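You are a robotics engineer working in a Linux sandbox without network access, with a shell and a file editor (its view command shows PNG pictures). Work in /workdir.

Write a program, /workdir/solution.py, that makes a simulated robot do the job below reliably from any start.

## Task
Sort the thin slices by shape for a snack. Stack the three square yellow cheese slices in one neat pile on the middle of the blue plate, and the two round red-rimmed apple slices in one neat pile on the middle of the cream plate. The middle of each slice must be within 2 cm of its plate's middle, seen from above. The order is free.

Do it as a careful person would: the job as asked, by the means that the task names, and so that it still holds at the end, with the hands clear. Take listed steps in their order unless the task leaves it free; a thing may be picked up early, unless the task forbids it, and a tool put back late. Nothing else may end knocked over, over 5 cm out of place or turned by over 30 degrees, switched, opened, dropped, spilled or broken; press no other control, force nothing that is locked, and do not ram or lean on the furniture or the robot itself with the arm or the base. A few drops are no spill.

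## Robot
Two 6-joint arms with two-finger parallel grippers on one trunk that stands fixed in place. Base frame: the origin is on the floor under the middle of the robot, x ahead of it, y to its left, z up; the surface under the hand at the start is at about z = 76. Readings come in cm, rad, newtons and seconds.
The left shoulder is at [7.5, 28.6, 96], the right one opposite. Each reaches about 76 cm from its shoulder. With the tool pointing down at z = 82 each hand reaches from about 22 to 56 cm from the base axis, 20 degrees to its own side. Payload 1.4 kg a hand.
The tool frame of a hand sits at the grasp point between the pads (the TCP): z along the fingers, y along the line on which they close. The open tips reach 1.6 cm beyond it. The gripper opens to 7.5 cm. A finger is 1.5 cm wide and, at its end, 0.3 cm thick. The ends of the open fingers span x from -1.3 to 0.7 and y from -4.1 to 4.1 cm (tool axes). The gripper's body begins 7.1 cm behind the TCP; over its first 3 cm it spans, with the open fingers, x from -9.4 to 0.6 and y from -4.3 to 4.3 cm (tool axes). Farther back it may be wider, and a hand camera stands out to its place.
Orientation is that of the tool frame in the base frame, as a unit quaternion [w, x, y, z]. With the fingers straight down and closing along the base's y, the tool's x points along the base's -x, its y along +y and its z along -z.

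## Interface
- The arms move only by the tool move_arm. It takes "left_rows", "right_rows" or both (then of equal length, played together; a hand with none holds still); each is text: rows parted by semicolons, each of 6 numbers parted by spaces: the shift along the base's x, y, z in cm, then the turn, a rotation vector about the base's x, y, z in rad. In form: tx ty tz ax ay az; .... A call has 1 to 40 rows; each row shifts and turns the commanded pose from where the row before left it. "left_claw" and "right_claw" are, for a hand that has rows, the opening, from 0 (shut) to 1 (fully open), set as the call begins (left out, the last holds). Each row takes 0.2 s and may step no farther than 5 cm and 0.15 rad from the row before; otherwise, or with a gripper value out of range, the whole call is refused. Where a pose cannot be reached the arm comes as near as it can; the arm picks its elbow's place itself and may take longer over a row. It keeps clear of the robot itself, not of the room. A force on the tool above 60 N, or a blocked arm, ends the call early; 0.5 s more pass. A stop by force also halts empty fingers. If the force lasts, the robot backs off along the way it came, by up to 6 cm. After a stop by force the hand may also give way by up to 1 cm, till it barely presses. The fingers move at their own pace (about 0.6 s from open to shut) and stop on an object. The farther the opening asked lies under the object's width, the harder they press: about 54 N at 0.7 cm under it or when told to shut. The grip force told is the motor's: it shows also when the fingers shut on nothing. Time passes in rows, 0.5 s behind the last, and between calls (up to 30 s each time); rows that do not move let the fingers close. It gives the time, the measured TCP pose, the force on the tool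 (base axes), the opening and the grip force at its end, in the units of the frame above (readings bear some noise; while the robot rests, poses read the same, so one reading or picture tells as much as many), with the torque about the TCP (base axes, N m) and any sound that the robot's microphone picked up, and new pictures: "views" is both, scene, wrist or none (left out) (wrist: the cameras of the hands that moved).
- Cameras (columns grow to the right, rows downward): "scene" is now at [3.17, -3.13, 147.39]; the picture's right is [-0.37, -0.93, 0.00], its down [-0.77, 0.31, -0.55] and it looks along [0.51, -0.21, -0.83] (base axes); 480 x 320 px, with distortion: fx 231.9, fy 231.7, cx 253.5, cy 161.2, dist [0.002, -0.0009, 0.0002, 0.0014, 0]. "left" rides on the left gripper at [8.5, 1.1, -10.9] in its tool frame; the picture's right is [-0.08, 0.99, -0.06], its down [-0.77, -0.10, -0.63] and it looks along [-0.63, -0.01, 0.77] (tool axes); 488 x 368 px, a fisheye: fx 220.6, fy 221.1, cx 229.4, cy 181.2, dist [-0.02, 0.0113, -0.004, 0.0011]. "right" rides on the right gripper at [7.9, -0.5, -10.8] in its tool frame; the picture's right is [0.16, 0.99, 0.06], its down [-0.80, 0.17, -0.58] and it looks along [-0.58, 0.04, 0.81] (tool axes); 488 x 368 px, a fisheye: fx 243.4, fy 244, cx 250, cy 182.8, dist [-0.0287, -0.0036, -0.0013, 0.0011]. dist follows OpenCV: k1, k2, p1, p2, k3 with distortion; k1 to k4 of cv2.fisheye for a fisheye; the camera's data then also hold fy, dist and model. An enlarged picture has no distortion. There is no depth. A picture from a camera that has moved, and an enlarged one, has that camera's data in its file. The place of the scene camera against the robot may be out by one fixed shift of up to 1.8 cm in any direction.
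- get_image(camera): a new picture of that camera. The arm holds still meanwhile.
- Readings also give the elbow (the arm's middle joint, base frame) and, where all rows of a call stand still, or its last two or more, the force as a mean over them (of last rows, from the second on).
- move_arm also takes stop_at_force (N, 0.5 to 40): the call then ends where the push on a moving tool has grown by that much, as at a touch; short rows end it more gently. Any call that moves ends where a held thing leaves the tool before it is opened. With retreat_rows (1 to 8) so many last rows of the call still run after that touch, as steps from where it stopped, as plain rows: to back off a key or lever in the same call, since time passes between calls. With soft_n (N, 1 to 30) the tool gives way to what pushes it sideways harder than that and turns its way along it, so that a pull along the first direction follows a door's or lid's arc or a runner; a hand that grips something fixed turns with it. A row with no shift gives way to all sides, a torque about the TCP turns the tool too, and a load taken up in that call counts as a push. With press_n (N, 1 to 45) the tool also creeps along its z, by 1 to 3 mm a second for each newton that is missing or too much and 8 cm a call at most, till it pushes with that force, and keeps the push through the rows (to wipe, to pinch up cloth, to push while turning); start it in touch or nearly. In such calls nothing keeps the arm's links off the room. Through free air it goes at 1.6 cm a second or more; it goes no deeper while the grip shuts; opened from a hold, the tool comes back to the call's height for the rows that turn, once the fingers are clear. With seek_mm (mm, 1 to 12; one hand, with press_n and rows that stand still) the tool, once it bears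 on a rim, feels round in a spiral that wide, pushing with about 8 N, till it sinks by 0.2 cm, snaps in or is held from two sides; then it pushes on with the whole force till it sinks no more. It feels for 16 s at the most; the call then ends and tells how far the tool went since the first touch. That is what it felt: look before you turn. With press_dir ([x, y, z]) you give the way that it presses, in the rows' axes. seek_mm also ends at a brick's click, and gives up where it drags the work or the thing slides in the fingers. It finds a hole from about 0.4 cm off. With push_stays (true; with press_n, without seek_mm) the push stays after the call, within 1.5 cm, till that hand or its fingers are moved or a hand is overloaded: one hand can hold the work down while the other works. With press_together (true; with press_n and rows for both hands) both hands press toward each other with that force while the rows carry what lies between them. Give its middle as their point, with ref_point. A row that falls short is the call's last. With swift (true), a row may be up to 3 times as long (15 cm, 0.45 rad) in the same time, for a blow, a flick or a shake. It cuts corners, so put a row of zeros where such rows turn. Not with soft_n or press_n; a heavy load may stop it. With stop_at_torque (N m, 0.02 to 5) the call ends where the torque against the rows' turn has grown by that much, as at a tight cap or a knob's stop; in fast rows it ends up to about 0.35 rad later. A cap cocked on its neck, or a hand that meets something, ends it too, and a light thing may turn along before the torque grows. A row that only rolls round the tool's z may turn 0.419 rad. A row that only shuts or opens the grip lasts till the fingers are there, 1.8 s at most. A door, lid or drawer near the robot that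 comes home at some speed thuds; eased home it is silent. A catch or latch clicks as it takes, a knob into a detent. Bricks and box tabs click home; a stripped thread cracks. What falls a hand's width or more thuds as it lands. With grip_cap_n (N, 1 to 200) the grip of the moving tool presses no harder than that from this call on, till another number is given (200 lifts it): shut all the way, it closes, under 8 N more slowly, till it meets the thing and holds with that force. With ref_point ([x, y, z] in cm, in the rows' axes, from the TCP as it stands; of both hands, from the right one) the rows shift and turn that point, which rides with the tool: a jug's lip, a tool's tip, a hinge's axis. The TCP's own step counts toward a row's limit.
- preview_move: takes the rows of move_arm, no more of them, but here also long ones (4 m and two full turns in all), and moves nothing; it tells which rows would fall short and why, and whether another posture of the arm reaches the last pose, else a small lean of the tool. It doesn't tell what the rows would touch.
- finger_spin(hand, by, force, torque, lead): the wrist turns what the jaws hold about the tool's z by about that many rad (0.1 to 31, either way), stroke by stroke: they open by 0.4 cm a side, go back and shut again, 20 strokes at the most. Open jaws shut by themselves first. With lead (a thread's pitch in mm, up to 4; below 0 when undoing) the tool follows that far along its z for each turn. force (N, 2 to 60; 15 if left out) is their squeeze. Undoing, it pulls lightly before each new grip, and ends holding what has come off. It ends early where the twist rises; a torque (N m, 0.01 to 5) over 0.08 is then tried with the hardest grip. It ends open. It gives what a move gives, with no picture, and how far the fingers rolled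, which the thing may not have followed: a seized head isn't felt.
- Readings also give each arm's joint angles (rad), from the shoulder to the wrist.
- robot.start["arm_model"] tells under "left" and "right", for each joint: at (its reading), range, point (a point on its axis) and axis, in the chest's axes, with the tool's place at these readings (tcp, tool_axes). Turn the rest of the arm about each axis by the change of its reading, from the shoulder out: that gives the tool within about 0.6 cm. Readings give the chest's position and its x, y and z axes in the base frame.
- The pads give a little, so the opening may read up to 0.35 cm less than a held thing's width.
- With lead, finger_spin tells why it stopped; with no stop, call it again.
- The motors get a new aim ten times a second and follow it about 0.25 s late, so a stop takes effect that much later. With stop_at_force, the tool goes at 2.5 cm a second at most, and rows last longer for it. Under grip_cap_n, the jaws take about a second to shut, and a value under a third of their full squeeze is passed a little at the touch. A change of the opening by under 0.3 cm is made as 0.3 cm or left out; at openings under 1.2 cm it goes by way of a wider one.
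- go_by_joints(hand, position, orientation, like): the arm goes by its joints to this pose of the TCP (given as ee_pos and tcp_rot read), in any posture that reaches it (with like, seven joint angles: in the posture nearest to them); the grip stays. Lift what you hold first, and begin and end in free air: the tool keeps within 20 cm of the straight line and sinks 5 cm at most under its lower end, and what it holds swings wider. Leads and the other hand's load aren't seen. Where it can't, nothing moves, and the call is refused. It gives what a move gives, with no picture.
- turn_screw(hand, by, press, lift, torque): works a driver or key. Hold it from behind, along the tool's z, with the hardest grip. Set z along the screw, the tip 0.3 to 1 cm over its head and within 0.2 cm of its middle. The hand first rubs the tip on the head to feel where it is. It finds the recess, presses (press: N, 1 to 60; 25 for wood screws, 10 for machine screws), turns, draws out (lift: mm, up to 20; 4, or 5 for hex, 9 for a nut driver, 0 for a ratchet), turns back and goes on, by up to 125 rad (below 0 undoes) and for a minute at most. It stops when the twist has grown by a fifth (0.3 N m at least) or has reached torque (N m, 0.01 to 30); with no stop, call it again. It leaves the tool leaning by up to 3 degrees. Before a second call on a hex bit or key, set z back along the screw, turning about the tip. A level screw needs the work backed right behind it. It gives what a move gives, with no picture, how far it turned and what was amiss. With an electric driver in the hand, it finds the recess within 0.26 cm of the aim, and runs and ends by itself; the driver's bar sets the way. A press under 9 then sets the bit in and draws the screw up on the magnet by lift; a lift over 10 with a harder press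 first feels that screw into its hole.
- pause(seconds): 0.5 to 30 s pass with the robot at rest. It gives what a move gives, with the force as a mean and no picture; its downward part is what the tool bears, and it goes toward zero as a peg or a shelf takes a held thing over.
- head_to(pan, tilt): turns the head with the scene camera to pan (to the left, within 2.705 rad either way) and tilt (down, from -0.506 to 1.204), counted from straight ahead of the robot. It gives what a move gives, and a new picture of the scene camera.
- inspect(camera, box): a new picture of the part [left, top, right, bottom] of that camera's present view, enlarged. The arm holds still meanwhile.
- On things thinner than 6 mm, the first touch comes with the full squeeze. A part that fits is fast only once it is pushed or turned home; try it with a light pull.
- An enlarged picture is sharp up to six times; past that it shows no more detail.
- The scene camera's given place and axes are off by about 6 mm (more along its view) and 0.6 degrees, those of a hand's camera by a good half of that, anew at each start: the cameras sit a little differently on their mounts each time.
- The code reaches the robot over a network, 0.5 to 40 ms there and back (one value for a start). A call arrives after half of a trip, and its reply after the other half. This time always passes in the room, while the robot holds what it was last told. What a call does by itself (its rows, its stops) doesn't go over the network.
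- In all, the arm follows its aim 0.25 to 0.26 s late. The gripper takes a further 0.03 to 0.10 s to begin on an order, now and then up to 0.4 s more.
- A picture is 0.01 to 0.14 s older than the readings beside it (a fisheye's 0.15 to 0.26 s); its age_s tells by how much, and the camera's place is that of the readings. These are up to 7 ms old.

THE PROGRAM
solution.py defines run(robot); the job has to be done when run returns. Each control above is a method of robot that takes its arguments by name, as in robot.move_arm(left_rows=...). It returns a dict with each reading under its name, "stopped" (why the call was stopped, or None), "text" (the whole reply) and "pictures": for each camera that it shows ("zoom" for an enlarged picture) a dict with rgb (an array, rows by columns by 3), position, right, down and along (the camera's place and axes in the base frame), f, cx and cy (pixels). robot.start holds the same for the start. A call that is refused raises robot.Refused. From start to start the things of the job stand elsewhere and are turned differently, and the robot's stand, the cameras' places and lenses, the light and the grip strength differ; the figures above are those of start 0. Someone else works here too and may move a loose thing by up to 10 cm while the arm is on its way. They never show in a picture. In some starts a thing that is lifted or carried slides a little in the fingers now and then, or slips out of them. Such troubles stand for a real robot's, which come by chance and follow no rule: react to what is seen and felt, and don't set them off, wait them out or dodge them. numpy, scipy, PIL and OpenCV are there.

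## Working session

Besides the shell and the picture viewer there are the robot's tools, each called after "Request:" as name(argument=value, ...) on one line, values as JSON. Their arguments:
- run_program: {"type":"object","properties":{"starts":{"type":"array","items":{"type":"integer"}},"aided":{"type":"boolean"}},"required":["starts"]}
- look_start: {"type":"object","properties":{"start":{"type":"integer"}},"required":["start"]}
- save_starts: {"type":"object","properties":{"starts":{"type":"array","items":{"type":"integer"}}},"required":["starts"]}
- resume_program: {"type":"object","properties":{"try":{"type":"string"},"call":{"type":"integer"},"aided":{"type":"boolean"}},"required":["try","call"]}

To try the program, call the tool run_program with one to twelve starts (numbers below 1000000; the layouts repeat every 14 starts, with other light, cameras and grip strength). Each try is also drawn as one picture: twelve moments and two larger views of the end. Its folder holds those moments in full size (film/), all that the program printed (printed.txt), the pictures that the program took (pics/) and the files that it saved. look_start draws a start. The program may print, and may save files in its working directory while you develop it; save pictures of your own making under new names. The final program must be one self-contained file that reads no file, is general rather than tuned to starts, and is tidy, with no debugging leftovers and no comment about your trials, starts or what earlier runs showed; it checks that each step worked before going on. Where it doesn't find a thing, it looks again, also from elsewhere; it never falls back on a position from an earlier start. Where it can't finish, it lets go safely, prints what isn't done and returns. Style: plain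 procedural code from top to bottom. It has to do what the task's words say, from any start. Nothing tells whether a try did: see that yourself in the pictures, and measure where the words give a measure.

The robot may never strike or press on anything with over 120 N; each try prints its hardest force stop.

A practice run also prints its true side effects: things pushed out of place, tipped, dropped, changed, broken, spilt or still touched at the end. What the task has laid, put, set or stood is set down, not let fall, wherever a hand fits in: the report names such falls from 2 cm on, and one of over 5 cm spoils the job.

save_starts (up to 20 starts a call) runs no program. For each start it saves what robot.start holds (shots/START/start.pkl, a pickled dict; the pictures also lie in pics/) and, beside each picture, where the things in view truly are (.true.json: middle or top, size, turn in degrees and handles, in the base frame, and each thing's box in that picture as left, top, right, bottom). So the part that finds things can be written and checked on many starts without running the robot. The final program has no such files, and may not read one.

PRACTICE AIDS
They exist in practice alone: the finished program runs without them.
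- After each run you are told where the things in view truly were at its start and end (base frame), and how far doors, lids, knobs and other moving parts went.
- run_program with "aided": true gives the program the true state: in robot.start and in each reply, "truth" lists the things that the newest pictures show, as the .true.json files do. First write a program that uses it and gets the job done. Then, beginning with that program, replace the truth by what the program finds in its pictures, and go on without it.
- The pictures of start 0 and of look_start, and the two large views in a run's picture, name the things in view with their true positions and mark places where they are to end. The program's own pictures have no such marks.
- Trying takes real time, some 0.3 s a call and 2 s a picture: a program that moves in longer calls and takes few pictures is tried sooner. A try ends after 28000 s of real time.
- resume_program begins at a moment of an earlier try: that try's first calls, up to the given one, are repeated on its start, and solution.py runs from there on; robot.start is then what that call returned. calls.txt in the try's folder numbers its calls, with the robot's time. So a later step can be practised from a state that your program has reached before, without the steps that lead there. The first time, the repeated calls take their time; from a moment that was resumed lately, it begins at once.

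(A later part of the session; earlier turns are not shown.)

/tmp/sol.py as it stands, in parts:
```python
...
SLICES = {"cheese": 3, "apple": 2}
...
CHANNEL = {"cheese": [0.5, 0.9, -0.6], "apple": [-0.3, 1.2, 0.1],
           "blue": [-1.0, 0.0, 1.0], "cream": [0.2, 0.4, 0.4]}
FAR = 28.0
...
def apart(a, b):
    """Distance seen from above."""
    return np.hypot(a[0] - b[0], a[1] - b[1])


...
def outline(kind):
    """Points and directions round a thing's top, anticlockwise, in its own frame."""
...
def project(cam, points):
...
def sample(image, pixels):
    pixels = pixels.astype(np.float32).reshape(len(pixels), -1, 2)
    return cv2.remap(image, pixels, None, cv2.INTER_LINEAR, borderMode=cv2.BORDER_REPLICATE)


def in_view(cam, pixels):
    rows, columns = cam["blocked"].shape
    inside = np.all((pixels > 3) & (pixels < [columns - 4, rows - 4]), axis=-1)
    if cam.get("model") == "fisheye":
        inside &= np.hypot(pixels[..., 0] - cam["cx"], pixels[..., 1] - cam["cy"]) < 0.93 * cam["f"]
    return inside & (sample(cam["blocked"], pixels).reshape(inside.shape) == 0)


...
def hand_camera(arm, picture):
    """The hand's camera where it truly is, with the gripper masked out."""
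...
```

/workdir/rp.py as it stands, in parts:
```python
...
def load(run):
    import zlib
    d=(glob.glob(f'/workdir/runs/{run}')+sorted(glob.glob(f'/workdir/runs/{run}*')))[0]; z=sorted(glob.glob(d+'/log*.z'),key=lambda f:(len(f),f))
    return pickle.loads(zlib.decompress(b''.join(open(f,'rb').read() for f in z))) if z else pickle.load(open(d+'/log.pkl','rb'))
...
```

```bash
cd /workdir && for s in 24 25 26 27; do echo == $s; grep -E "^PLAN|FAIL|DID|!!|INSPECT|fingers [0-9]+ 0|Done|Not done|CRASH" runs/024_start$s/printed.txt | cut -c1-175; done
```

```text
== 24
PLAN 2.0s ('right', 'ap(28.5,6.2,0.90 y0 t0 s1.00 v1.0 r73)', 'cost 0.7 hd 60 pitch 10 puthd 45', None)
PLAN 0.6s ('right', 'ap(28.3,8.0,0.84 y0 t0 s1.00 v1.0 r22)', 'cost 0.7 hd 60 pitch 10 puthd 45', None)
 fingers 22 0.0 -> 6.23 1.5
 fingers 31 0.0 -> 0.0 0.2
DID DROP apple on cheese at 4.7 [('ra', [32.6, 15.5, 77.3], 0), ('ap', [28.6, 11.9, 77.8], 8)]
FAIL put 31
PLAN 2.4s ('right', 'ap(28.4,10.8,0.90 y0 t0 s0.97 v1.0 r73)', 'cost 0.8 hd 59 pitch 10 puthd 45', None)
PLAN 0.5s ('right', 'ap(28.1,12.5,1.30 y0 t8 s0.90 v1.0 r21)', 'cost 0.8 hd 75 pitch 10 puthd 45', None)
 fingers 54 0.0 -> 6.0 6.2
PLAN 1.4s ('left', 'ch(32.2,-3.1,0.80 y156 t0 s0.94 v1.0 r74)', 'cost 1.8 hd -24 pitch 20 puthd -30', None)
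PLAN 0.1s ('left', 'ch(32.8,-2.1,0.81 y155 t0 s0.98 v1.0 r20)', 'cost 1.8 hd -25 pitch 25 puthd -30', None)
 fingers 94 0.0 -> 5.13 6.8
PLAN 1.3s ('right', 'ap(22.7,-11.8,0.90 y0 t0 s1.00 v1.0 r72)', 'cost 1.9 hd 45 pitch -15 puthd 75', None)
PLAN 0.5s ('right', 'ap(22.2,-10.2,1.00 y0 t0 s1.00 v1.0 r22)', 'cost 2.1 hd 45 pitch -20 puthd 90', None)
 fingers 136 0.0 -> 6.05 7.1
 fingers 145 0.0 -> 0.0 0.1
DID DROP apple on cheese at 5.4 [('ra', [30.2, -16.8, 77.3], 0), ('ap', [33.6, -20.8, 77.9], 10)]
FAIL put 145
PLAN 1.3s ('left', 'ch(32.2,14.5,0.80 y110 t0 s1.00 v1.0 r75)', 'cost 2.4 hd -70 pitch 20 puthd -30', None)
PLAN 0.3s ('left', 'ch(32.8,15.3,0.75 y108 t0 s1.00 v1.0 r20)', 'cost 2.5 hd -72 pitch 25 puthd -30', None)
 fingers 168 0.0 -> 5.13 7.8
PLAN 0.9s ('right', 'ap(33.9,-22.2,0.90 y0 t0 s0.77 v1.0 r78)', 'cost 7.8 hd 0 pitch 20 puthd 0', None)
PLAN 0.5s ('right', 'ap(33.5,-20.6,1.33 y0 t11 s0.90 v1.0 r20)', 'cost 0.7 hd -0 pitch 0 puthd -0', None)
PLAN 0.2s ('right', 'ch(29.9,-16.8,0.87 y101 t0 s1.00 v1.0 r21)', 'cost 5.5 hd 11 pitch -5 puthd 15', array([34. ,  0. ,  0.8]))
PLAN 0.2s ('right', 'ch(29.8,-16.4,0.94 y101 t0 s1.00 v1.0 r21)', 'cost 5.5 hd 11 pitch -5 puthd 15', array([34. ,  0. ,  0.8]))
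 fingers 214 0.0 -> 5.75 4.1
PLAN 0.7s ('right', 'ap(30.0,-27.3,0.90 y0 t0 s1.00 v1.0 r78)', 'cost 1.1 hd 30 pitch 0 puthd 30', None)
PLAN 0.5s ('right', 'ap(30.1,-26.1,0.89 y0 t0 s1.00 v1.0 r22)', 'cost 1.1 hd 30 pitch -5 puthd 45', None)
 fingers 257 0.0 -> 6.28 1.0
PLAN 0.1s ('left', 'ch(34.4,-1.4,0.80 y102 t0 s0.91 v1.0 r75)', 'cost 1.7 hd -78 pitch 25 puthd -29', None)
PLAN 0.1s ('left', 'ch(34.8,-0.7,0.71 y100 t0 s0.98 v1.0 r19)', 'cost 1.7 hd -80 pitch 25 puthd -29', None)
 fingers 299 0.0 -> 5.13 8.2
Done: 3 cheese slices are piled on the blue plate.
Done: 2 apple slices are piled on the cream plate.
== 25
PLAN 1.9s ('right', 'ap(40.2,-6.6,0.90 y0 t0 s1.00 v1.0 r77)', 'cost 1.3 hd 15 pitch 20 puthd 15', None)
PLAN 0.6s ('right', 'ap(40.2,-5.8,0.87 y0 t0 s1.00 v1.0 r21)', 'cost 1.2 hd 15 pitch 20 puthd 15', None)
 fingers 20 0.0 -> 6.01 8.2
 fingers 29 0.0 -> 0.0 0.1
DID DROP apple on cheese at 4.1 [('ra', [39.9, -17.7, 76.9], 0), ('ap', [39.5, -22.0, 77.5], 10)]
FAIL put 29
PLAN 2.5s ('right', 'ap(39.5,-22.3,0.90 y0 t0 s0.89 v1.0 r81)', 'cost 1.7 hd 60 pitch 20 puthd 30', None)
PLAN 0.8s ('right', 'ap(36.5,-26.3,0.85 y0 t0 s1.00 v1.0 r17)', 'cost 1.8 hd 30 pitch 15 puthd 30', None)
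PLAN 0.5s ('right', 'ap(36.5,-26.5,0.85 y0 t0 s1.00 v1.0 r20)', 'cost 1.8 hd 30 pitch 15 puthd 30', None)
 fingers 55 0.0 -> 6.03 3.2
PLAN 1.7s ('right', 'ap(41.9,11.4,0.90 y0 t0 s0.97 v1.0 r79)', 'cost 1.7 hd 45 pitch 25 puthd 30', None)
PLAN 0.4s ('right', 'ap(41.5,12.5,0.84 y0 t0 s1.00 v1.0 r19)', 'cost 1.7 hd 45 pitch 25 puthd 30', None)
 fingers 105 0.0 -> 6.01 6.9
PLAN 0.9s ('left', 'ch(41.8,21.6,0.80 y153 t0 s1.00 v1.0 r78)', 'cost 1.8 hd -27 pitch 25 puthd -30', None)
PLAN 0.3s ('left', 'ch(42.5,21.4,0.81 y153 t0 s1.00 v1.0 r20)', 'cost 1.9 hd -27 pitch 25 puthd -15', None)
 fingers 152 0.0 -> 5.17 2.8
 fingers 161 0.0 -> 0.0 0.0
DID DROP cheese on cheese at 3.3 [('ra', [35.2, 13.1, 77.4], 7), ('ra', [34.1, 7.6, 76.9], 0)]
FAIL put 161
PLAN 1.0s ('left', 'ch(35.2,13.4,0.80 y120 t0 s0.78 v1.0 r77)', 'cost 2.6 hd 30 pitch 25 puthd -15', None)
PLAN 0.3s ('left', 'ch(35.4,13.1,0.80 y122 t6 s1.00 v1.0 r18)', 'cost 2.1 hd -58 pitch 25 puthd -30', None)
PLAN 0.3s ('left', 'ch(35.5,13.2,0.87 y122 t0 s1.00 v1.0 r18)', 'cost 2.1 hd -58 pitch 25 puthd -30', None)
 fingers 200 0.0 -> 5.17 3.0
PLAN 0.7s ('left', 'ch(33.8,7.5,0.80 y61 t0 s1.00 v1.0 r75)', 'cost 3.1 hd -29 pitch 20 puthd -30', None)
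PLAN 0.3s ('left', 'ch(34.2,7.4,0.75 y61 t0 s1.00 v1.0 r19)', 'cost 3.2 hd -29 pitch 25 puthd -30', None)
 fingers 248 0.0 -> 5.69 8.1
PLAN 0.3s ('right', 'ch(39.7,-17.6,0.80 y84 t0 s0.88 v1.0 r79)', 'cost 4.3 hd -6 pitch 5 puthd 15', array([36. ,  0. ,  0.8]))
PLAN 0.3s ('right', 'ch(39.7,-17.2,0.78 y85 t0 s1.00 v1.0 r21)', 'cost 4.2 hd -5 pitch 5 puthd 15', array([36. ,  0. ,  0.8]))
 fingers 289 0.0 -> 5.73 6.8
PLAN 0.1s ('left', 'ch(36.5,-0.9,0.80 y104 t0 s1.00 v1.0 r75)', 'cost 2.3 hd 14 pitch 25 puthd -30', None)
PLAN 0.1s ('left', 'ch(36.7,-1.1,0.84 y105 t0 s1.00 v1.0 r18)', 'cost 2.4 hd 15 pitch 25 puthd -30', None)
 fingers 332 0.0 -> 5.71 7.6
   !! 337 move_arm stopped in row 11 (left hand): the held thing left the tool; the commanded pose is now the measured one time_s: 519.4 | left joints allow a turn about the t
FAIL carry 337
FAIL put 337
PLAN 0.3s ('left', 'ch(43.6,4.4,0.80 y86 t0 s1.00 v1.0 r79)', 'cost 1.7 hd -4 pitch 25 puthd -30', None)
PLAN 0.2s ('left', 'ch(43.9,4.2,0.91 y87 t0 s1.00 v1.0 r19)', 'cost 1.8 hd -3 pitch 25 puthd -30', None)
 fingers 363 0.0 -> 5.71 6.9
Done: 3 cheese slices are piled on the blue plate.
Done: 2 apple slices are piled on the cream plate.
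== 26
PLAN 2.4s ('right', 'ap(41.3,4.9,0.90 y0 t0 s1.00 v1.0 r79)', 'cost 1.2 hd 30 pitch 20 puthd 30', None)
PLAN 0.6s ('right', 'ap(42.2,5.6,0.86 y0 t0 s1.00 v1.0 r22)', 'cost 1.2 hd 30 pitch 20 puthd 30', None)
 fingers 32 0.0 -> 5.98 5.3
 fingers 41 0.0 -> 0.0 0.0
DID DROP apple on cheese at 3.9 [('ra', [31.9, -5.9, 76.3], 0), ('ap', [31.2, -11.2, 76.9], 10), ('ap', [34.6, -16.4, 76.4], 0)]
FAIL put 41
PLAN 2.4s ('right', 'ap(30.5,-10.4,0.90 y0 t0 s0.75 v1.0 r80)', 'cost 1.6 hd 90 pitch 10 puthd 30', None)
PLAN 0.6s ('right', 'ap(31.1,-10.2,1.31 y0 t8 s0.90 v1.0 r21)', 'cost 1.8 hd -15 pitch 10 puthd -15', None)
PLAN 0.6s ('right', 'ap(31.3,-10.4,1.04 y0 t9 s1.00 v1.0 r21)', 'cost 1.8 hd 90 pitch 10 puthd 30', None)
PLAN 0.6s ('right', 'ap(31.4,-10.4,1.05 y0 t9 s1.00 v1.0 r20)', 'cost 1.8 hd 90 pitch 10 puthd 30', None)
 fingers 82 0.0 -> 6.05 6.7
PLAN 1.5s ('right', 'ap(33.5,-15.8,0.90 y0 t0 s1.00 v1.0 r77)', 'cost 1.3 hd 44 pitch 10 puthd 30', None)
PLAN 0.5s ('right', 'ap(34.5,-15.6,0.99 y0 t0 s1.00 v1.0 r21)', 'cost 1.4 hd 45 pitch 15 puthd 30', None)
 fingers 126 0.0 -> 6.05 3.5
PLAN 0.9s ('left', 'ch(30.8,-5.3,0.80 y31 t0 s0.75 v1.0 r75)', 'cost 2.4 hd -59 pitch 30 puthd -30', None)
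PLAN 0.2s ('left', 'ch(31.7,-7.1,0.79 y32 t0 s1.00 v1.0 r21)', 'cost 2.3 hd -58 pitch 30 puthd -30', None)
 fingers 168 0.0 -> 5.75 3.0
PLAN 0.5s ('left', 'ch(45.8,21.0,0.80 y24 t0 s1.00 v1.0 r84)', 'cost 2.6 hd -66 pitch 25 puthd -30', None)
PLAN 0.2s ('left', 'ch(47.3,20.2,0.72 y25 t0 s1.00 v1.0 r20)', 'cost 3.3 hd -65 pitch 30 puthd -30', None)
 fingers 218 0.0 -> 5.75 3.4
PLAN 0.3s ('right', 'ch(38.4,-27.3,0.80 y102 t0 s0.98 v1.0 r83)', 'cost 4.9 hd 12 pitch 0 puthd 15', array([34. ,  0. ,  0.8]))
PLAN 0.3s ('right', 'ch(39.5,-27.7,0.79 y103 t0 s1.00 v1.0 r22)', 'cost 4.9 hd 13 pitch 0 puthd 15', array([34. ,  0. ,  0.8]))
 fingers 263 0.0 -> 5.73 9.1
PLAN 0.1s ('left', 'ch(33.1,-0.6,0.80 y104 t0 s0.88 v1.0 r75)', 'cost 3.3 hd 14 pitch 25 puthd -30', None)
PLAN 0.1s ('left', 'ch(34.0,-2.0,0.51 y105 t0 s1.00 v1.0 r20)', 'cost 3.1 hd 15 pitch 25 puthd -30', None)
 fingers 303 0.0 -> 5.75 3.4
FAIL carry 309
FAIL put 329
PLAN 0.1s ('left', 'ch(33.7,1.0,0.80 y27 t0 s1.00 v1.0 r76)', 'cost 2.7 hd -63 pitch 30 puthd -30', None)
PLAN 0.1s ('left', 'ch(34.5,-0.5,0.67 y29 t0 s1.00 v1.0 r20)', 'cost 2.7 hd -61 pitch 30 puthd -30', None)
 fingers 348 0.0 -> 5.75 3.7
   !! 353 move_arm stopped in row 14 (left hand): the held thing left the tool; the commanded pose is now the measured one time_s: 534.1 | left joints allow a turn about the t
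FAIL carry 353
FAIL put 353
PLAN 0.1s ('left', 'ch(49.8,2.5,2.20 y39 t14 s1.00 v1.0 r83)', 'cost -19.6 hd -51 pitch 30 puthd -60', array([34. ,  0. ,  0.8]))
PLAN 0.1s ('left', 'ch(50.4,1.3,2.77 y41 t14 s1.00 v1.0 r20)', 'cost -21.0 hd -49 pitch 30 puthd -60', array([34. ,  0. ,  0.8]))
 fingers 378 0.0 -> 5.75 4.4
INSPECT cheese
PLAN 0.2s ('left', 'ch(33.7,1.5,0.80 y28 t0 s0.88 v1.0 r76)', 'cost 3.0 hd -62 pitch 30 puthd -30', None)
PLAN 0.1s ('left', 'ch(33.8,0.5,0.88 y31 t0 s1.00 v1.0 r20)', 'cost 2.9 hd -59 pitch 30 puthd -30', None)
 fingers 431 0.0 -> 5.75 3.6
Done: 3 cheese slices are piled on the blue plate.
Done: 2 apple slices are piled on the cream plate.
== 27
PLAN 1.7s ('right', 'ap(35.7,-14.5,0.90 y0 t0 s1.00 v1.0 r77)', 'cost 0.9 hd 30 pitch 10 puthd 30', None)
PLAN 0.2s ('right', 'ap(34.0,-16.1,0.92 y0 t0 s1.00 v1.0 r20)', 'cost 0.9 hd 30 pitch 10 puthd 30', None)
 fingers 22 0.0 -> 6.05 6.3
 fingers 30 0.0 -> 0.0 0.1
DID DROP apple on cheese at 2.4 [('ra', [31.7, -24.6, 76.3], 0), ('ap', [29.5, -24.3, 77.1], 0)]
FAIL put 30
INSPECT cheese
PLAN 1.9s ('left', 'ch(28.9,-2.8,0.80 y124 t0 s0.89 v1.0 r74)', 'cost 0.8 hd -56 pitch 10 puthd -45', None)
PLAN 0.3s ('left', 'ch(27.3,-4.1,0.72 y122 t0 s0.94 v1.0 r20)', 'cost 0.9 hd -58 pitch 10 puthd -45', None)
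 fingers 70 0.0 -> 5.16 3.0
INSPECT cheese
PLAN 1.7s ('right', 'ap(31.1,-24.6,0.90 y0 t0 s1.00 v1.0 r77)', 'cost 1.4 hd 45 pitch 10 puthd 45', None)
PLAN 0.5s ('right', 'ap(29.2,-24.6,1.01 y0 t0 s1.00 v1.0 r19)', 'cost 1.6 hd 45 pitch 10 puthd 45', None)
 fingers 117 0.0 -> 6.19 2.1
PLAN 1.5s ('right', 'ap(25.9,11.1,0.90 y0 t0 s1.00 v1.0 r73)', 'cost 1.6 hd 60 pitch 15 puthd 30', None)
PLAN 0.6s ('right', 'ap(25.2,8.6,0.85 y0 t0 s1.00 v1.0 r18)', 'cost 1.9 hd 60 pitch 15 puthd 30', None)
 fingers 153 0.0 -> 6.07 3.9
 fingers 162 0.0 -> 0.0 0.2
DID DROP apple on cheese at 4.4 [('ra', [32.5, 11.7, 76.3], 0), ('ap', [27.6, 11.5, 76.8], 9)]
FAIL put 162
PLAN 1.4s ('left', 'ch(33.6,12.1,0.80 y80 t0 s0.81 v1.0 r76)', 'cost 1.8 hd -10 pitch 0 puthd 45', None)
PLAN 0.6s ('left', 'ap(27.3,11.0,1.02 y0 t7 s0.90 v1.0 r19)', 'cost 4.0 hd -60 pitch -5 puthd -60', array([34. ,  0. ,  0.9]))
PLAN 0.6s ('left', 'ap(27.1,10.6,0.98 y0 t6 s1.00 v1.0 r20)', 'cost 4.0 hd -60 pitch -5 puthd -60', array([34. ,  0. ,  0.9]))
 fingers 189 0.0 -> 6.07 4.2
PLAN 1.0s ('right', 'ap(35.9,1.7,0.90 y0 t0 s0.98 v1.0 r76)', 'cost 1.1 hd 30 pitch 15 puthd 30', None)
PLAN 0.2s ('right', 'ap(34.8,-0.4,0.84 y0 t0 s1.00 v1.0 r19)', 'cost 0.8 hd 30 pitch 15 puthd 30', None)
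FAIL pick 224
PLAN 1.5s ('right', 'ap(29.0,3.4,0.90 y0 t0 s1.00 v1.0 r73)', 'cost 1.1 hd 60 pitch 15 puthd 30', None)
PLAN 0.6s ('right', 'ap(28.0,1.0,0.86 y0 t0 s1.00 v1.0 r18)', 'cost 1.2 hd 75 pitch 15 puthd 30', None)
 fingers 246 0.0 -> 6.02 6.4
PLAN 0.7s ('left', 'ch(33.7,12.1,0.80 y80 t0 s1.00 v1.0 r76)', 'cost 1.8 hd -10 pitch 0 puthd 45', None)
PLAN 0.3s ('left', 'ch(32.2,11.2,0.79 y79 t0 s1.00 v1.0 r21)', 'cost 1.8 hd -11 pitch 0 puthd 45', None)
 fingers 286 0.0 -> 5.76 4.6
PLAN 0.3s ('right', 'ch(33.2,-24.0,0.80 y51 t0 s1.00 v1.0 r79)', 'cost 4.4 hd -39 pitch 30 puthd 45', None)
PLAN 0.3s ('right', 'ch(31.7,-25.2,0.73 y48 t0 s1.00 v1.0 r19)', 'cost 4.5 hd 48 pitch 0 puthd 45', array([34. ,  0. ,  0.8]))
PLAN 0.3s ('right', 'ch(31.2,-25.2,0.82 y47 t0 s1.00 v1.0 r20)', 'cost 4.5 hd 47 pitch 0 puthd 45', array([34. ,  0. ,  0.8]))
 fingers 328 0.0 -> 5.14 7.4
PLAN 0.2s ('left', 'ch(35.1,2.2,0.80 y49 t0 s0.81 v1.0 r75)', 'cost 3.1 hd -131 pitch 5 puthd -45', None)
PLAN 0.1s ('left', 'ch(33.2,0.2,0.74 y48 t0 s0.97 v1.0 r22)', 'cost 2.8 hd -132 pitch 5 puthd -45', None)
 fingers 371 0.0 -> 5.16 3.9
Done: 3 cheese slices are piled on the blue plate.
Done: 2 apple slices are piled on the cream plate.
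```

```bash
cd /workdir && sed -n '/look 28[5-9]/,/FAIL put 329/p' runs/024_start26/printed.txt | cut -c1-230 | head -50
```

```text
(no output)
```

```bash
cd /workdir && python3 moved.py 024 | tail -20; cat moved.py; cat calls.py
```

```text
== runs/024_start24
== runs/024_start25
== runs/024_start26
== runs/024_start27
from rp import *
for run in sys.argv[1:]:
  for d in sorted(glob.glob('runs/'+run+'*')):
    LOG,LK=load(d[5:]); last={}; print('==',d)
    for i,(n,k,o) in enumerate(LOG):
        for t in o.get('truth',[]):
            if 'plate' not in t['name']: continue
            c=np.array(t['centre'][:2]); key=min(last,key=lambda q:np.linalg.norm(last[q][1]-c),default=None)
            if key is None or np.linalg.norm(last[key][1]-c)>12: key=len(last); last[key]=(i,c)
            if np.linalg.norm(last[key][1]-c)>.12: print('  plate',key,last[key],'->',i,c)
            last[key]=(i,c)
import sys,pickle,glob,numpy as np
from rp import *
LOG,LK=load(sys.argv[1])
aim={h:np.array(LOG[0][2][h+'_ee_pos'],float) for h in ('left','right')}
for i,(n,k,o) in enumerate(LOG):
    hs=[h for h in aim if h+'_rows' in k and n=='move_arm']
    for h in hs:
        R=np.array([[float(v) for v in r.split()] for r in k[h+'_rows'].split(';')]); aim[h]=aim[h]+R[:,:3].sum(0)
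        if o['stopped'] or 'out of reach' in o['text']: aim[h]=np.array(o[h+'_ee_pos'],float)
        if int(sys.argv[2])<=i<=int(sys.argv[3]):
            extra=[l for l in o['text'].split('\n') if not l.startswith(('left_','right_','chest','head','truth','time','left joints','right joints'))]
            print(i,'%.1f'%o['time_s'],h[0],len(R),R.sum(0)[:3],'pos',np.array(o[h+'_ee_pos']),'aim-pos',aim[h]-o[h+'_ee_pos'],'F',o[h+'_ft_force'],'w',o[h+'_width'],o[h+'_finger_force'],{a:b for a,b in k.items() if 'rows' not in a} or '',str(extra)[:200] if extra else '')
```

```bash
cd /workdir && sed -n '/look 29[0-9]/,/FAIL put 329/p' runs/024_start26/printed.txt | cut -c1-230 | head -40; python3 calls.py 024_start26 303 312
```

```text
 look 290 440s l tip [32.93 -0.54  7.73] hd 14 pt 24 off -76.71 skew [2.06 2.5 ] w 7.50 0.0N 
       cr(55.1,-20.1,1.83 y0 t0 s0.92 v0.7 r40) bl(55.7,1.0,1.83 y0 t0 s0.76 v0.7 r35) ch(55.6,2.0,2.20 y59 t0 s0.97 v1.0 r38) ch(34.0,-2.0,0.51 y105 t0 s1.00 v1.0 r20) ch(54.9,-20.6,2.20 y163 t0 s0.73 v1.0 r40)
PLAN 0.1s ('left', 'ch(34.0,-2.0,0.51 y105 t0 s1.00 v1.0 r20)', 'cost 3.1 hd 15 pitch 25 puthd -30', None)
 look 296 446s l tip [33.62 -2.06  1.72] hd 15 pt 25 off -76.42 skew [2.12 2.18] w 7.50 0.0N 
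       cr(55.2,-20.6,1.83 y0 t0 s1.00 v0.5 r39) bl(57.3,2.4,1.83 y0 t0 s0.98 v0.7 r35) ch(34.1,-2.1,0.69 y106 t0 s1.00 v1.0 r15) ap(55.7,-21.0,2.20 y0 t0 s1.00 v0.6 r37) ch(55.8,1.8,2.20 y59 t0 s0.92 v1.0 r35)
 look 301 452s l tip [33.94 -2.3   0.21] hd 16 pt 26 off -76.33 skew [2.19 1.57] w 7.50 0.2N 
       ch(34.2,-2.0,0.77 y106 t0 s0.98 v1.0 r14) ch(50.6,2.9,2.20 y11 t0 s0.77 v1.0 r34)
 fingers 303 0.0 -> 5.75 3.4
 look 304 456s l tip [33.84 -2.23  0.11] hd 16 pt 26 off -76.33 skew [2.19 1.57] w 5.75 3.1N ('held', array([0.16, 0.  , 1.29]), array([0.51, 0.04]))
       ch(50.8,2.9,2.20 y8 t0 s0.75 v1.0 r35)
 look 309 466s l tip [57.04  2.31  4.8 ] hd -31 pt 27 off -76.58 skew [1.76 1.27] w 5.70 7.4N ('held', array([0.38, 0.  , 1.73]), array([2.02, 0.14]))
       bl(58.3,2.2,1.75 y0 t0 s1.00 v0.8 r17) cr(57.1,-19.9,1.83 y0 t0 s0.87 v0.7 r32) ap(56.4,-20.7,2.20 y0 t0 s0.89 v1.0 r34)
 yaw_under 59.7 -> 59.4
FAIL carry 309
 look 311 472s l tip [33.8   0.44  4.64] hd -60 pt 25 off -76.60 skew [1.76 1.2 ] w 5.70 7.0N ('held', array([0.38, 0.  , 1.73]), array([3.76, 0.1 ]))
       bl(57.6,2.8,1.83 y0 t0 s0.94 v0.6 r32) ch(56.8,2.7,2.20 y60 t0 s0.98 v1.0 r32) ch(53.0,4.1,2.20 y155 t0 s0.77 v1.0 r31)
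 look 317 480s l tip [33.9   0.21  2.  ] hd -61 pt 26 off -76.59 skew [1.72 1.2 ] w 5.70 6.9N ('held', array([0.38, 0.  , 1.73]), array([ 2.8 , -0.49]))
       bl(57.7,2.9,1.83 y0 t0 s0.92 v0.6 r31) ch(56.5,2.8,2.20 y60 t0 s1.00 v1.0 r31)
 fingers 326 1.0 -> 7.5 0.1
 look 329 493s l tip [34.16  0.14  6.17] hd -61 pt 27 off -76.51 skew [0.93 1.14] w 7.50 0.1N 
       cr(56.8,-21.3,1.83 y0 t0 s1.00 v0.5 r43) bl(58.0,2.9,1.83 y0 t0 s0.95 v0.6 r32) ch(34.6,-0.4,0.76 y29 t0 s1.00 v1.0 r18) ch(57.2,2.8,2.20 y60 t0 s1.00 v1.0 r32)
FAIL put 329
303 455.1 l 1 [0. 0. 0.] pos [33.74 -2.26 78.24] aim-pos [-0.26  0.18 -0.53] F [-1.5, 1.5, 1.9] w 5.75 3.4  
304 455.8 l 1 [0. 0. 0.] pos [33.74 -2.26 78.24] aim-pos [-0.26  0.18 -0.53] F [-1.0, 1.0, 1.9] w 5.75 3.1 {'views': 'wrist'} 
305 458.5 l 7 [ 0.32 -0.43  2.04] pos [33.62 -2.07 78.99] aim-pos [ 0.19 -0.44  0.75] F [-0.4, -0.7, -2.6] w 5.75 3.1  
306 459.6 l 3 [ 0.1  -0.14  0.52] pos [33.86 -2.41 79.67] aim-pos [ 0.05 -0.24  0.59] F [0.2, -0.1, -1.5] w 5.75 3.7  
307 461.0 l 4 [-0.24  0.3   2.33] pos [33.49 -1.84 81.74] aim-pos [ 0.18 -0.51  0.85] F [-0.7, -0.2, -4.6] w 5.75 3.1  
308 465.3 l 19 [23.27  4.79  0.1 ] pos [56.94  2.4  83.18] aim-pos [-0.01  0.04 -0.49] F [-5.3, 2.3, -0.6] w 5.7 7.0  
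309 466.0 l 1 [0. 0. 0.] pos [56.93  2.4  83.18] aim-pos [ 0.    0.04 -0.49] F [-7.0, 3.5, 0.0] w 5.7 7.4 {'views': 'wrist'} 
310 471.0 l 19 [-23.16  -2.19   0.7 ] pos [33.78  0.54 83.05] aim-pos [-0.   -0.29  0.33] F [5.0, -3.3, -1.5] w 5.7 6.7  
311 471.7 l 1 [0. 0. 0.] pos [33.77  0.53 83.04] aim-pos [ 0.01 -0.28  0.34] F [3.5, -3.5, -1.1] w 5.7 7.0 {'views': 'wrist'} 
312 473.3 l 2 [ 0.01 -0.03 -0.27] pos [33.77  0.47 83.02] aim-pos [ 0.02 -0.25  0.1 ] F [4.3, -3.2, -0.2] w 5.7 6.7  
```

```bash
cd /workdir && cat rp.py; cat > /tmp/gh.py <<'EOF'
import sys; sys.path.insert(0,'/workdir')
from rp import *
rows=[]
for d in sorted(glob.glob('runs/018*')+glob.glob('runs/02[014]*')):
    LOG,LK=load(d[5:]); truth={}
    for L in LK:
        n=L['n']
        T=[t for i in range(max(0,n-40),n+1) for t in LOG[i][2].get('truth',[])]
        for t in L['out']:
            if t['fresh'] and t['kind'] in SLICES:
                dd=min([apart(t['pos'],u['centre']) for u in T if t['kind'] in u['name']],default=99)
                rows.append((t['range']>FAR,dd>4,t['support'],t['seen'],t['kind'],d[5:],n,round(dd,1),round(t['range'])))
    del LOG,LK
for far in (False,True):
    for ghost in (False,True):
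        s=np.array([r[2] for r in rows if r[0]==far and r[1]==ghost]); print('far',far,'ghost',ghost,len(s),np.histogram(s,[0,.76,.8,.84,.88,.92,1.01])[0])
for r in rows:
    if r[1] and (not r[0] or r[2]>0.84): print(r)
EOF
python3 /tmp/gh.py | cut -c1-200 | sed 's/np\.[A-Za-z0-9_]*//g' | head -60
```

```text
from lib import *
import copy,sys
def load(run):
    import zlib
    d=(glob.glob(f'/workdir/runs/{run}')+sorted(glob.glob(f'/workdir/runs/{run}*')))[0]; z=sorted(glob.glob(d+'/log*.z'),key=lambda f:(len(f),f))
    return pickle.loads(zlib.decompress(b''.join(open(f,'rb').read() for f in z))) if z else pickle.load(open(d+'/log.pkl','rb'))
def replay(LOG,L):
    reply=LOG[L['n']][2]
    class R:
        def move_arm(s,**k): return reply
        def get_image(s,**k): return reply
    arm=copy.deepcopy(L['before']); arm['robot']=R()
    out=look(arm,copy.deepcopy(L['known']))
    return arm,out,hand_camera(arm,reply['pictures'][arm['hand']])
def pic(LOG,L,redo=False,k=2,crop=None):
    if redo: arm,out,cam=replay(LOG,L)
    else: arm,out=L['after'],L['out']; cam=hand_camera(arm,LOG[L['n']][2]['pictures'][arm['hand']])
    im=cv2.resize(np.clip(cam['rgb'][:,:,::-1]*(200/np.percentile(cam['rgb'],99)),0,255).astype(np.uint8),None,fx=k,fy=k,interpolation=cv2.INTER_CUBIC)
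    draw(cam,[t for t in out if t['fresh']],k,(0,255,0),im); 
    p,R=tool_pose(arm); h=arm['held']
    if h: draw(cam,[dict(kind=h['kind'],pos=p+R@h['pos'],rot=R@h['rot'])],k,(255,0,255),im)
    if crop: im=im[crop[1]*k:crop[3]*k,crop[0]*k:crop[2]*k].copy()
    cv2.putText(im,str(L['n']),(5,25),0,.8,(255,255,255),2)
    return im
def sheet(ims,c=2,name='o.png'):
    ims=ims+[ims[0]*0]*(-len(ims)%c); cv2.imwrite(name,np.vstack([np.hstack(ims[i:i+c]) for i in range(0,len(ims),c)]))
if __name__=='__main__':
    LOG,LK=load(sys.argv[1]); ns=[int(a) for a in sys.argv[2:] if a.isdigit()]
    sheet([pic(LOG,L,'redo' in sys.argv,2,None if 'full' in sys.argv else (70,20,430,290)) for L in LK if L['n'] in ns],2 if 'full' in sys.argv or len(ns)<5 else 3)
far False ghost False 1618 [  10    8   13   32   47 1508]
far False ghost True 35 [ 4 10  0  7  4 10]
far True ghost False 679 [ 10  14  13  26  33 583]
far True ghost True 35 [ 5 11  4  1  0 14]
(, , (0.984375), (1.0), 'cheese', '018_start8', 43, (15.0), 21)
(, , (0.90625), (1.0), 'cheese', '018_start8', 43, (17.1), 23)
(, , (0.9607843137254902), (0.796875), 'cheese', '018_start8', 51, (14.6), 12)
(, , (0.78125), (1.0), 'cheese', '018_start8', 51, (17.7), 17)
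(, , (0.765625), (1.0), 'cheese', '018_start8', 51, (15.4), 14)
(, , (0.890625), (1.0), 'cheese', '018_start8', 56, (15.5), 14)
(, , (0.9661016949152542), (0.921875), 'cheese', '018_start8', 56, (14.1), 12)
(, , (0.86), (0.78125), 'cheese', '018_start8', 56, (18.0), 16)
(, , (0.875), (1.0), 'cheese', '018_start8', 59, (15.5), 13)
(, , (0.9310344827586207), (0.90625), 'cheese', '018_start8', 59, (14.1), 12)
(, , (0.9464285714285714), (0.875), 'cheese', '018_start8', 59, (17.0), 15)
(, , (0.859375), (1.0), 'cheese', '018_start9', 33, (6.9), 25)
(, , (0.875), (1.0), 'cheese', '018_start9', 78, (18.1), 26)
(, , (0.9090909090909091), (0.859375), 'cheese', '020_start15', 144, (4.6), 25)
(, , (0.9272727272727272), (0.859375), 'cheese', '020_start15', 147, (4.8), 24)
(, , (0.8596491228070176), (0.890625), 'cheese', '020_start15', 218, (5.2), 28)
(, , (0.8928571428571429), (0.875), 'cheese', '020_start15', 221, (5.3), 27)
(, , (0.8727272727272727), (0.859375), 'cheese', '020_start15', 223, (5.4), 27)
(, , (0.78125), (1.0), 'cheese', '020_start15', 489, (16.7), 26)
(, , (0.9523809523809523), (0.65625), 'cheese', '020_start15', 578, (20.8), 27)
(, , (0.9245283018867925), (0.828125), 'cheese', '020_start17', 31, (6.3), 33)
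(, , (0.96875), (1.0), 'cheese', '020_start17', 456, (6.6), 28)
(, , (0.953125), (1.0), 'cheese', '020_start17', 464, (6.1), 28)
(, , (0.9821428571428571), (0.875), 'cheese', '020_start18', 169, (4.4), 26)
(, , (0.859375), (1.0), 'apple', '020_start18', 169, (4.1), 29)
(, , (0.796875), (1.0), 'cheese', '020_start18', 238, (16.2), 14)
(, , (0.96875), (1.0), 'cheese', '020_start18', 312, (4.7), 31)
(, , (0.765625), (1.0), 'cheese', '020_start18', 352, (13.7), 21)
(, , (0.765625), (1.0), 'cheese', '020_start18', 356, (13.1), 19)
(, , (0.796875), (1.0), 'cheese', '021_start19', 11, (10.3), 16)
(, , (0.7666666666666667), (0.9375), 'cheese', '021_start21', 110, (10.8), 20)
(, , (0.734375), (1.0), 'cheese', '021_start21', 166, (17.5), 25)
(, , (0.95), (0.625), 'cheese', '021_start21', 278, (4.5), 40)
(, , (0.9423076923076923), (0.8125), 'cheese', '021_start21', 473, (4.6), 34)
(, , (0.9803921568627451), (0.796875), 'cheese', '021_start21', 475, (4.9), 32)
(, , (1.0), (1.0), 'cheese', '021_start21', 532, (4.3), 29)
(, , (1.0), (0.578125), 'cheese', '021_start21', 573, (4.1), 35)
(, , (0.9428571428571428), (0.546875), 'cheese', '021_start21', 577, (4.5), 33)
(, , (0.96875), (0.5), 'cheese', '021_start21', 580, (4.6), 33)
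(, , (0.796875), (1.0), 'cheese', '021_start23', 193, (19.6), 20)
(, , (0.859375), (1.0), 'cheese', '021_start23', 195, (18.6), 18)
(, , (0.734375), (1.0), 'cheese', '024_start24', 188, (11.3), 24)
(, , (0.75), (1.0), 'cheese', '024_start24', 291, (13.2), 25)
(, , (0.78125), (1.0), 'cheese', '024_start24', 300, (13.4), 24)
(, , (0.734375), (1.0), 'cheese', '024_start24', 316, (10.1), 23)
(, , (0.9722222222222222), (0.5625), 'cheese', '024_start25', 180, (4.3), 35)
(, , (0.9714285714285714), (0.546875), 'cheese', '024_start27', 148, (4.2), 30)
(, , (0.984375), (1.0), 'cheese', '024_start27', 239, (4.7), 28)
(, , (1.0), (0.515625), 'cheese', '024_start27', 243, (5.0), 28)
(, , (1.0), (0.6875), 'cheese', '024_start27', 247, (5.1), 25)
```

```bash
cd /workdir && cat /tmp/v.py; cat lib.py | head -20; python3 /tmp/v.py 024/24:188,300 021/23:195 024/26:301 018/8:43 021/19:11 | cut -c1-250
```

```text
import sys; sys.path.insert(0,'/workdir')
from rp import *
ims=[]
for a in sys.argv[1:]:
    run,ns=a.split(':'); LOG,LK=load(run.replace('/','_start'))
    for L in LK:
        if str(L['n']) in ns.split(','):
            ims.append(cv2.resize(pic(LOG,L,True,2),None,fx=.66,fy=.66,interpolation=cv2.INTER_AREA))
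            arm,out,cam=replay(LOG,L); print(run,L['n'],[(t['kind'],t['pos'].round(1).tolist(),round(t['range'])) for t in out if t['fresh']])
sheet(ims,3)
import glob
for f in sorted(glob.glob('/workdir/src/*.py')): exec(compile(open(f).read(),f,'exec'))
import pickle,json
np.set_printoptions(precision=2,suppress=True,linewidth=220)
def truth(s):
    seen={}
    for c in ['scene','left','right']:
        for t in json.load(open(f'/workdir/shots/{s}/pics/000_{c}.true.json'))['things']:
            seen[tuple(t['centre'])]=t
    return conv(seen.values())
def conv(ts):
    out=[]; ts=list(ts)
    pl=sorted([t for t in ts if 'plate' in t['name']],key=lambda t:-t['centre'][1])
    for t in ts:
        k='cheese' if 'cheese' in t['name'] else 'apple' if 'apple' in t['name'] else ('blue' if t is pl[0] else 'cream')
        out.append(dict(kind=k,pos=np.array([*t['centre'][:2],t['foot_top_z'][1]]),rot=turn(np.radians(t['yaw'])*UP)))
    return out
def draw(cam,things,k=2,col=(0,255,0),im=None):
    if im is None: im=cv2.resize(cam['rgb'][:,:,::-1],None,fx=k,fy=k,interpolation=cv2.INTER_CUBIC)
    for t in things:
024/24 188 [('blue', [54.8, 7.8, 1.8], 18), ('cream', [45.0, -14.8, 1.8], 32), ('cheese', [54.6, 7.8, 2.0], 17), ('apple', [44.8, -13.0, 2.2], 33), ('cheese', [52.3, -4.4, 1.4], 24)]
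024/24 300 [('cream', [45.2, -16.1, 1.8], 31), ('cheese', [50.4, -5.2, 1.4], 24)]
021/23 195 [('apple', [28.8, 17.0, 1.0], 16), ('cheese', [50.1, 17.7, 2.2], 31), ('cheese', [16.3, 20.3, 0.8], 18)]
024/26 301 [('cheese', [34.2, -2.0, 0.8], 14), ('cheese', [50.6, 2.9, 2.2], 34)]
018/8 43 [('blue', [49.6, 13.9, 1.8], 33), ('apple', [26.7, 12.5, 1.0], 21), ('cheese', [47.9, 12.8, 2.2], 33), ('cheese', [29.7, 3.1, 0.9], 18), ('cheese', [16.4, 7.6, 0.5], 21)]
021/19 11 [('apple', [30.3, -4.4, 0.9], 15), ('cheese', [33.4, -15.7, 0.8], 13), ('cheese', [28.5, 4.0, 0.8], 21), ('cheese', [33.6, 17.9, 0.8], 34), ('cheese', [19.2, -0.5, 4.1], 16)]
```

View /workdir/o.png

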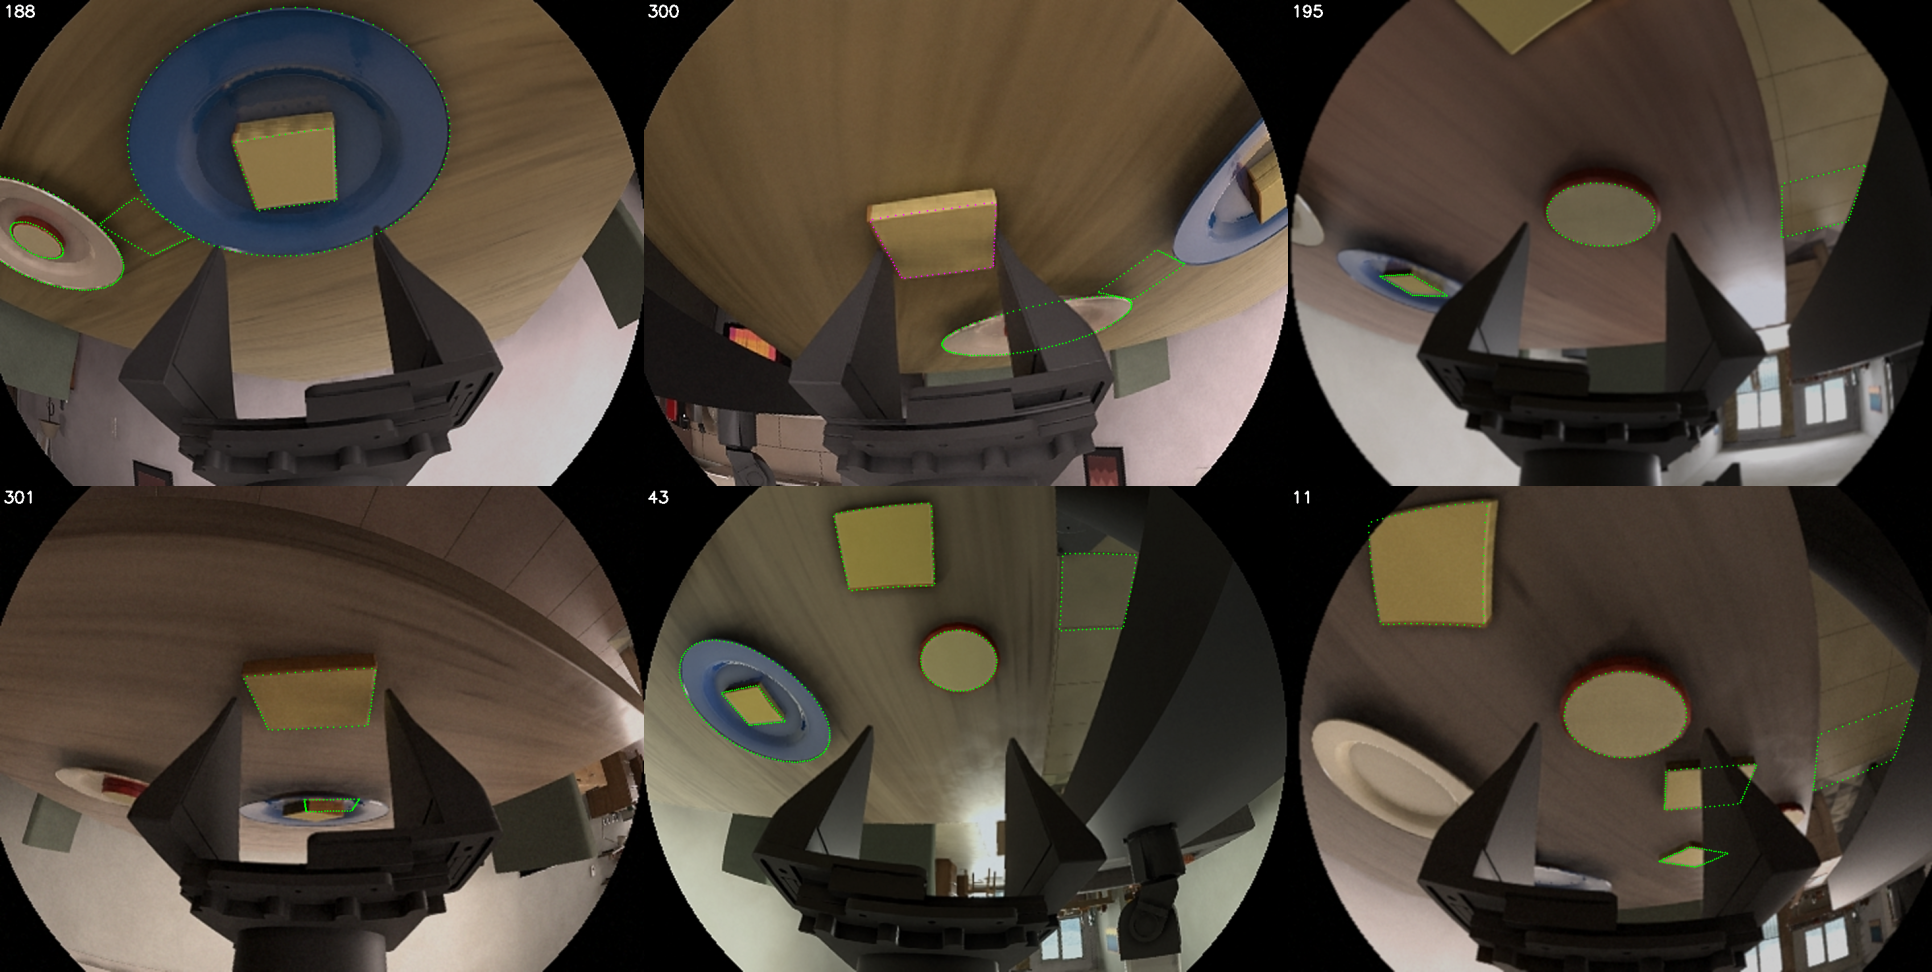

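```bash
cd /workdir && cat > /tmp/gh2.py <<'EOF'
import sys; sys.path.insert(0,'/workdir')
from rp import *
rows=[]
for d in sorted(glob.glob('runs/01[689]*')+glob.glob('runs/02[014]*')):
    LOG,LK=load(d[5:]); truth={}
    for L in LK:
        n=L['n']
        T=[t for i in range(max(0,n-40),n+1) for t in LOG[i][2].get('truth',[])]
        ch=[t for t in L['out'] if t['fresh'] and t['kind']=='cheese']
        if not ch: continue
        arm=L['after']; cam=hand_camera(arm,LOG[n][2]['pictures'][arm['hand']])
        for t in ch:
            dd=min([apart(t['pos'],u['centre']) for u in T if t['kind'] in u['name']],default=99)
            arms=outline('cheese')[0]@t['rot'].T
            px=project(cam,t['pos']+arms[:,None]*np.c_[[0.6,1.15,1.6]]); c=np.log(sample(cam['image'],px)+10); sh=in_view(cam,px).all(axis=1)
            if sh.sum()<8: continue
            c=c[sh]; ins=np.median(c[:,0],0); s=(ins-c[:,2])@CHANNEL['cheese']
            rows.append((dd>(9 if t['range']>FAR else 7),np.median(s),np.percentile(s,70),t['support'],(cam['position'][2]-t['pos'][2])/t['range'],d[5:],n,round(dd,1),round(t['range'])))
    del LOG,LK
pickle.dump(rows,open('/tmp/gh2.pkl','wb'))
bins=[-9,0,.05,.1,.15,.2,.25,.3,.4,.5,9]
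print(bins)
for k in (1,2):
  for g in (False,True): print(k,g,np.histogram([r[k] for r in rows if r[0]==g],bins)[0])
for r in sorted(rows,key=lambda r:r[1]):
    if (not r[0] and r[1]<0.25) or (r[0] and r[1]>0.15): print(r[0],np.array(r[1:5]),*r[5:])
EOF
python3 /tmp/gh2.py | head -70
```

```text
[-9, 0, 0.05, 0.1, 0.15, 0.2, 0.25, 0.3, 0.4, 0.5, 9]
1 False [   5    2    4    3    6    8   21  144  282 1426]
1 True [3 6 7 4 7 6 7 3 3 1]
2 False [   1    1    2    1    2    1    9   73  177 1634]
2 True [ 1  0  5  3  2  5  3  6  6 16]
False [-0.4  -0.25  0.81  0.34] 021_start19 578 2.6 38
False [-0.36  0.21  0.73  0.34] 019_start15 113 0.5 38
False [-0.34  0.01  0.78  0.36] 021_start19 558 2.1 28
False [-0.31  0.1   0.78  0.36] 021_start19 550 2.2 29
False [-0.28  0.13  0.78  0.35] 021_start19 555 1.9 29
False [0.03 0.09 0.86 0.58] 018_start9 33 6.9 25
False [0.03 0.26 0.84 0.31] 021_start22 517 1.4 34
False [0.06 0.69 0.93 0.36] 016_start3 25 2.4 40
False [0.06 0.34 1.   0.28] 024_start27 19 1.4 36
False [0.08 0.27 0.91 0.36] 019_start14 12 0.4 36
False [0.08 0.27 0.88 0.36] 018_start9 191 1.8 35
False [0.12 0.19 0.86 0.34] 024_start27 127 1.2 35
False [0.13 0.33 1.   0.31] 019_start14 128 0.9 36
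False [0.14 0.19 0.98 0.45] 016_start7 12 1.1 23
True [0.15 0.53 0.98 0.85] 018_start8 43 15.0 21
False [0.15 0.33 1.   0.35] 019_start14 120 1.1 36
False [0.15 0.37 1.   0.32] 024_start27 12 1.4 36
True [0.16 0.92 0.91 0.76] 018_start8 43 17.1 23
True [0.16 0.2  0.77 0.36] 021_start21 84 12.7 38
False [0.16 0.28 0.78 0.42] 021_start22 524 2.4 34
True [0.17 0.22 0.77 0.34] 018_start11 161 17.2 42
False [0.17 0.46 0.98 0.47] 021_start23 57 0.5 18
True [0.17 0.38 0.87 0.31] 016_start4 204 21.2 26
True [0.17 0.87 0.8  0.82] 020_start18 238 16.2 14
False [0.17 0.37 1.   0.33] 024_start27 15 1.4 36
True [0.18 0.92 0.88 0.62] 018_start9 78 18.1 26
False [0.18 0.25 0.97 0.59] 016_start7 125 0.1 15
True [0.21 0.51 0.8  0.43] 021_start19 11 10.3 16
True [0.21 0.29 0.78 0.3 ] 021_start19 192 16.1 31
True [0.22 0.27 0.73 0.24] 024_start25 215 16.6 29
True [0.22 0.46 0.76 0.28] 016_start4 200 22.1 30
False [0.23 0.28 1.   0.51] 016_start7 186 0.7 15
False [0.23 0.27 0.97 0.51] 016_start7 70 0.6 14
False [0.23 0.36 1.   0.41] 024_start27 247 2.5 22
False [0.24 0.32 1.   0.65] 016_start7 122 0.2 15
False [0.24 0.32 0.97 0.51] 018_start9 186 1.5 35
False [0.24 0.34 0.97 0.36] 020_start14 421 0.9 15
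True [0.24 0.34 0.93 0.61] 018_start8 59 14.1 12
False [0.24 0.33 1.   0.46] 016_start4 85 1.8 34
True [0.24 0.27 0.96 0.85] 018_start8 51 14.6 12
False [0.24 0.27 0.98 0.6 ] 016_start7 63 0.5 15
True [0.25 0.38 0.8  0.5 ] 021_start23 193 19.6 20
True [0.26 0.35 0.77 0.66] 018_start8 51 15.4 14
True [0.26 0.36 0.97 0.61] 018_start8 56 14.1 12
True [0.26 0.44 0.86 0.49] 021_start23 195 18.6 18
True [0.26 1.01 0.88 0.52] 018_start8 59 15.5 13
True [0.27 0.71 0.78 0.31] 019_start17 118 23.9 36
True [0.29 1.12 0.89 0.53] 018_start8 56 15.5 14
True [0.3  0.77 0.78 0.64] 020_start15 489 16.7 26
True [0.36 1.15 0.78 0.57] 018_start8 51 17.7 17
True [0.38 0.41 0.95 0.73] 020_start15 578 20.8 27
True [0.4  1.14 0.95 0.45] 018_start8 59 17.0 15
True [0.46 0.49 0.76 0.36] 016_start3 229 27.5 31
True [0.46 1.14 0.86 0.52] 018_start8 56 18.0 16
True [1.1  1.25 0.91 0.2 ] 019_start17 421 23.9 36
```

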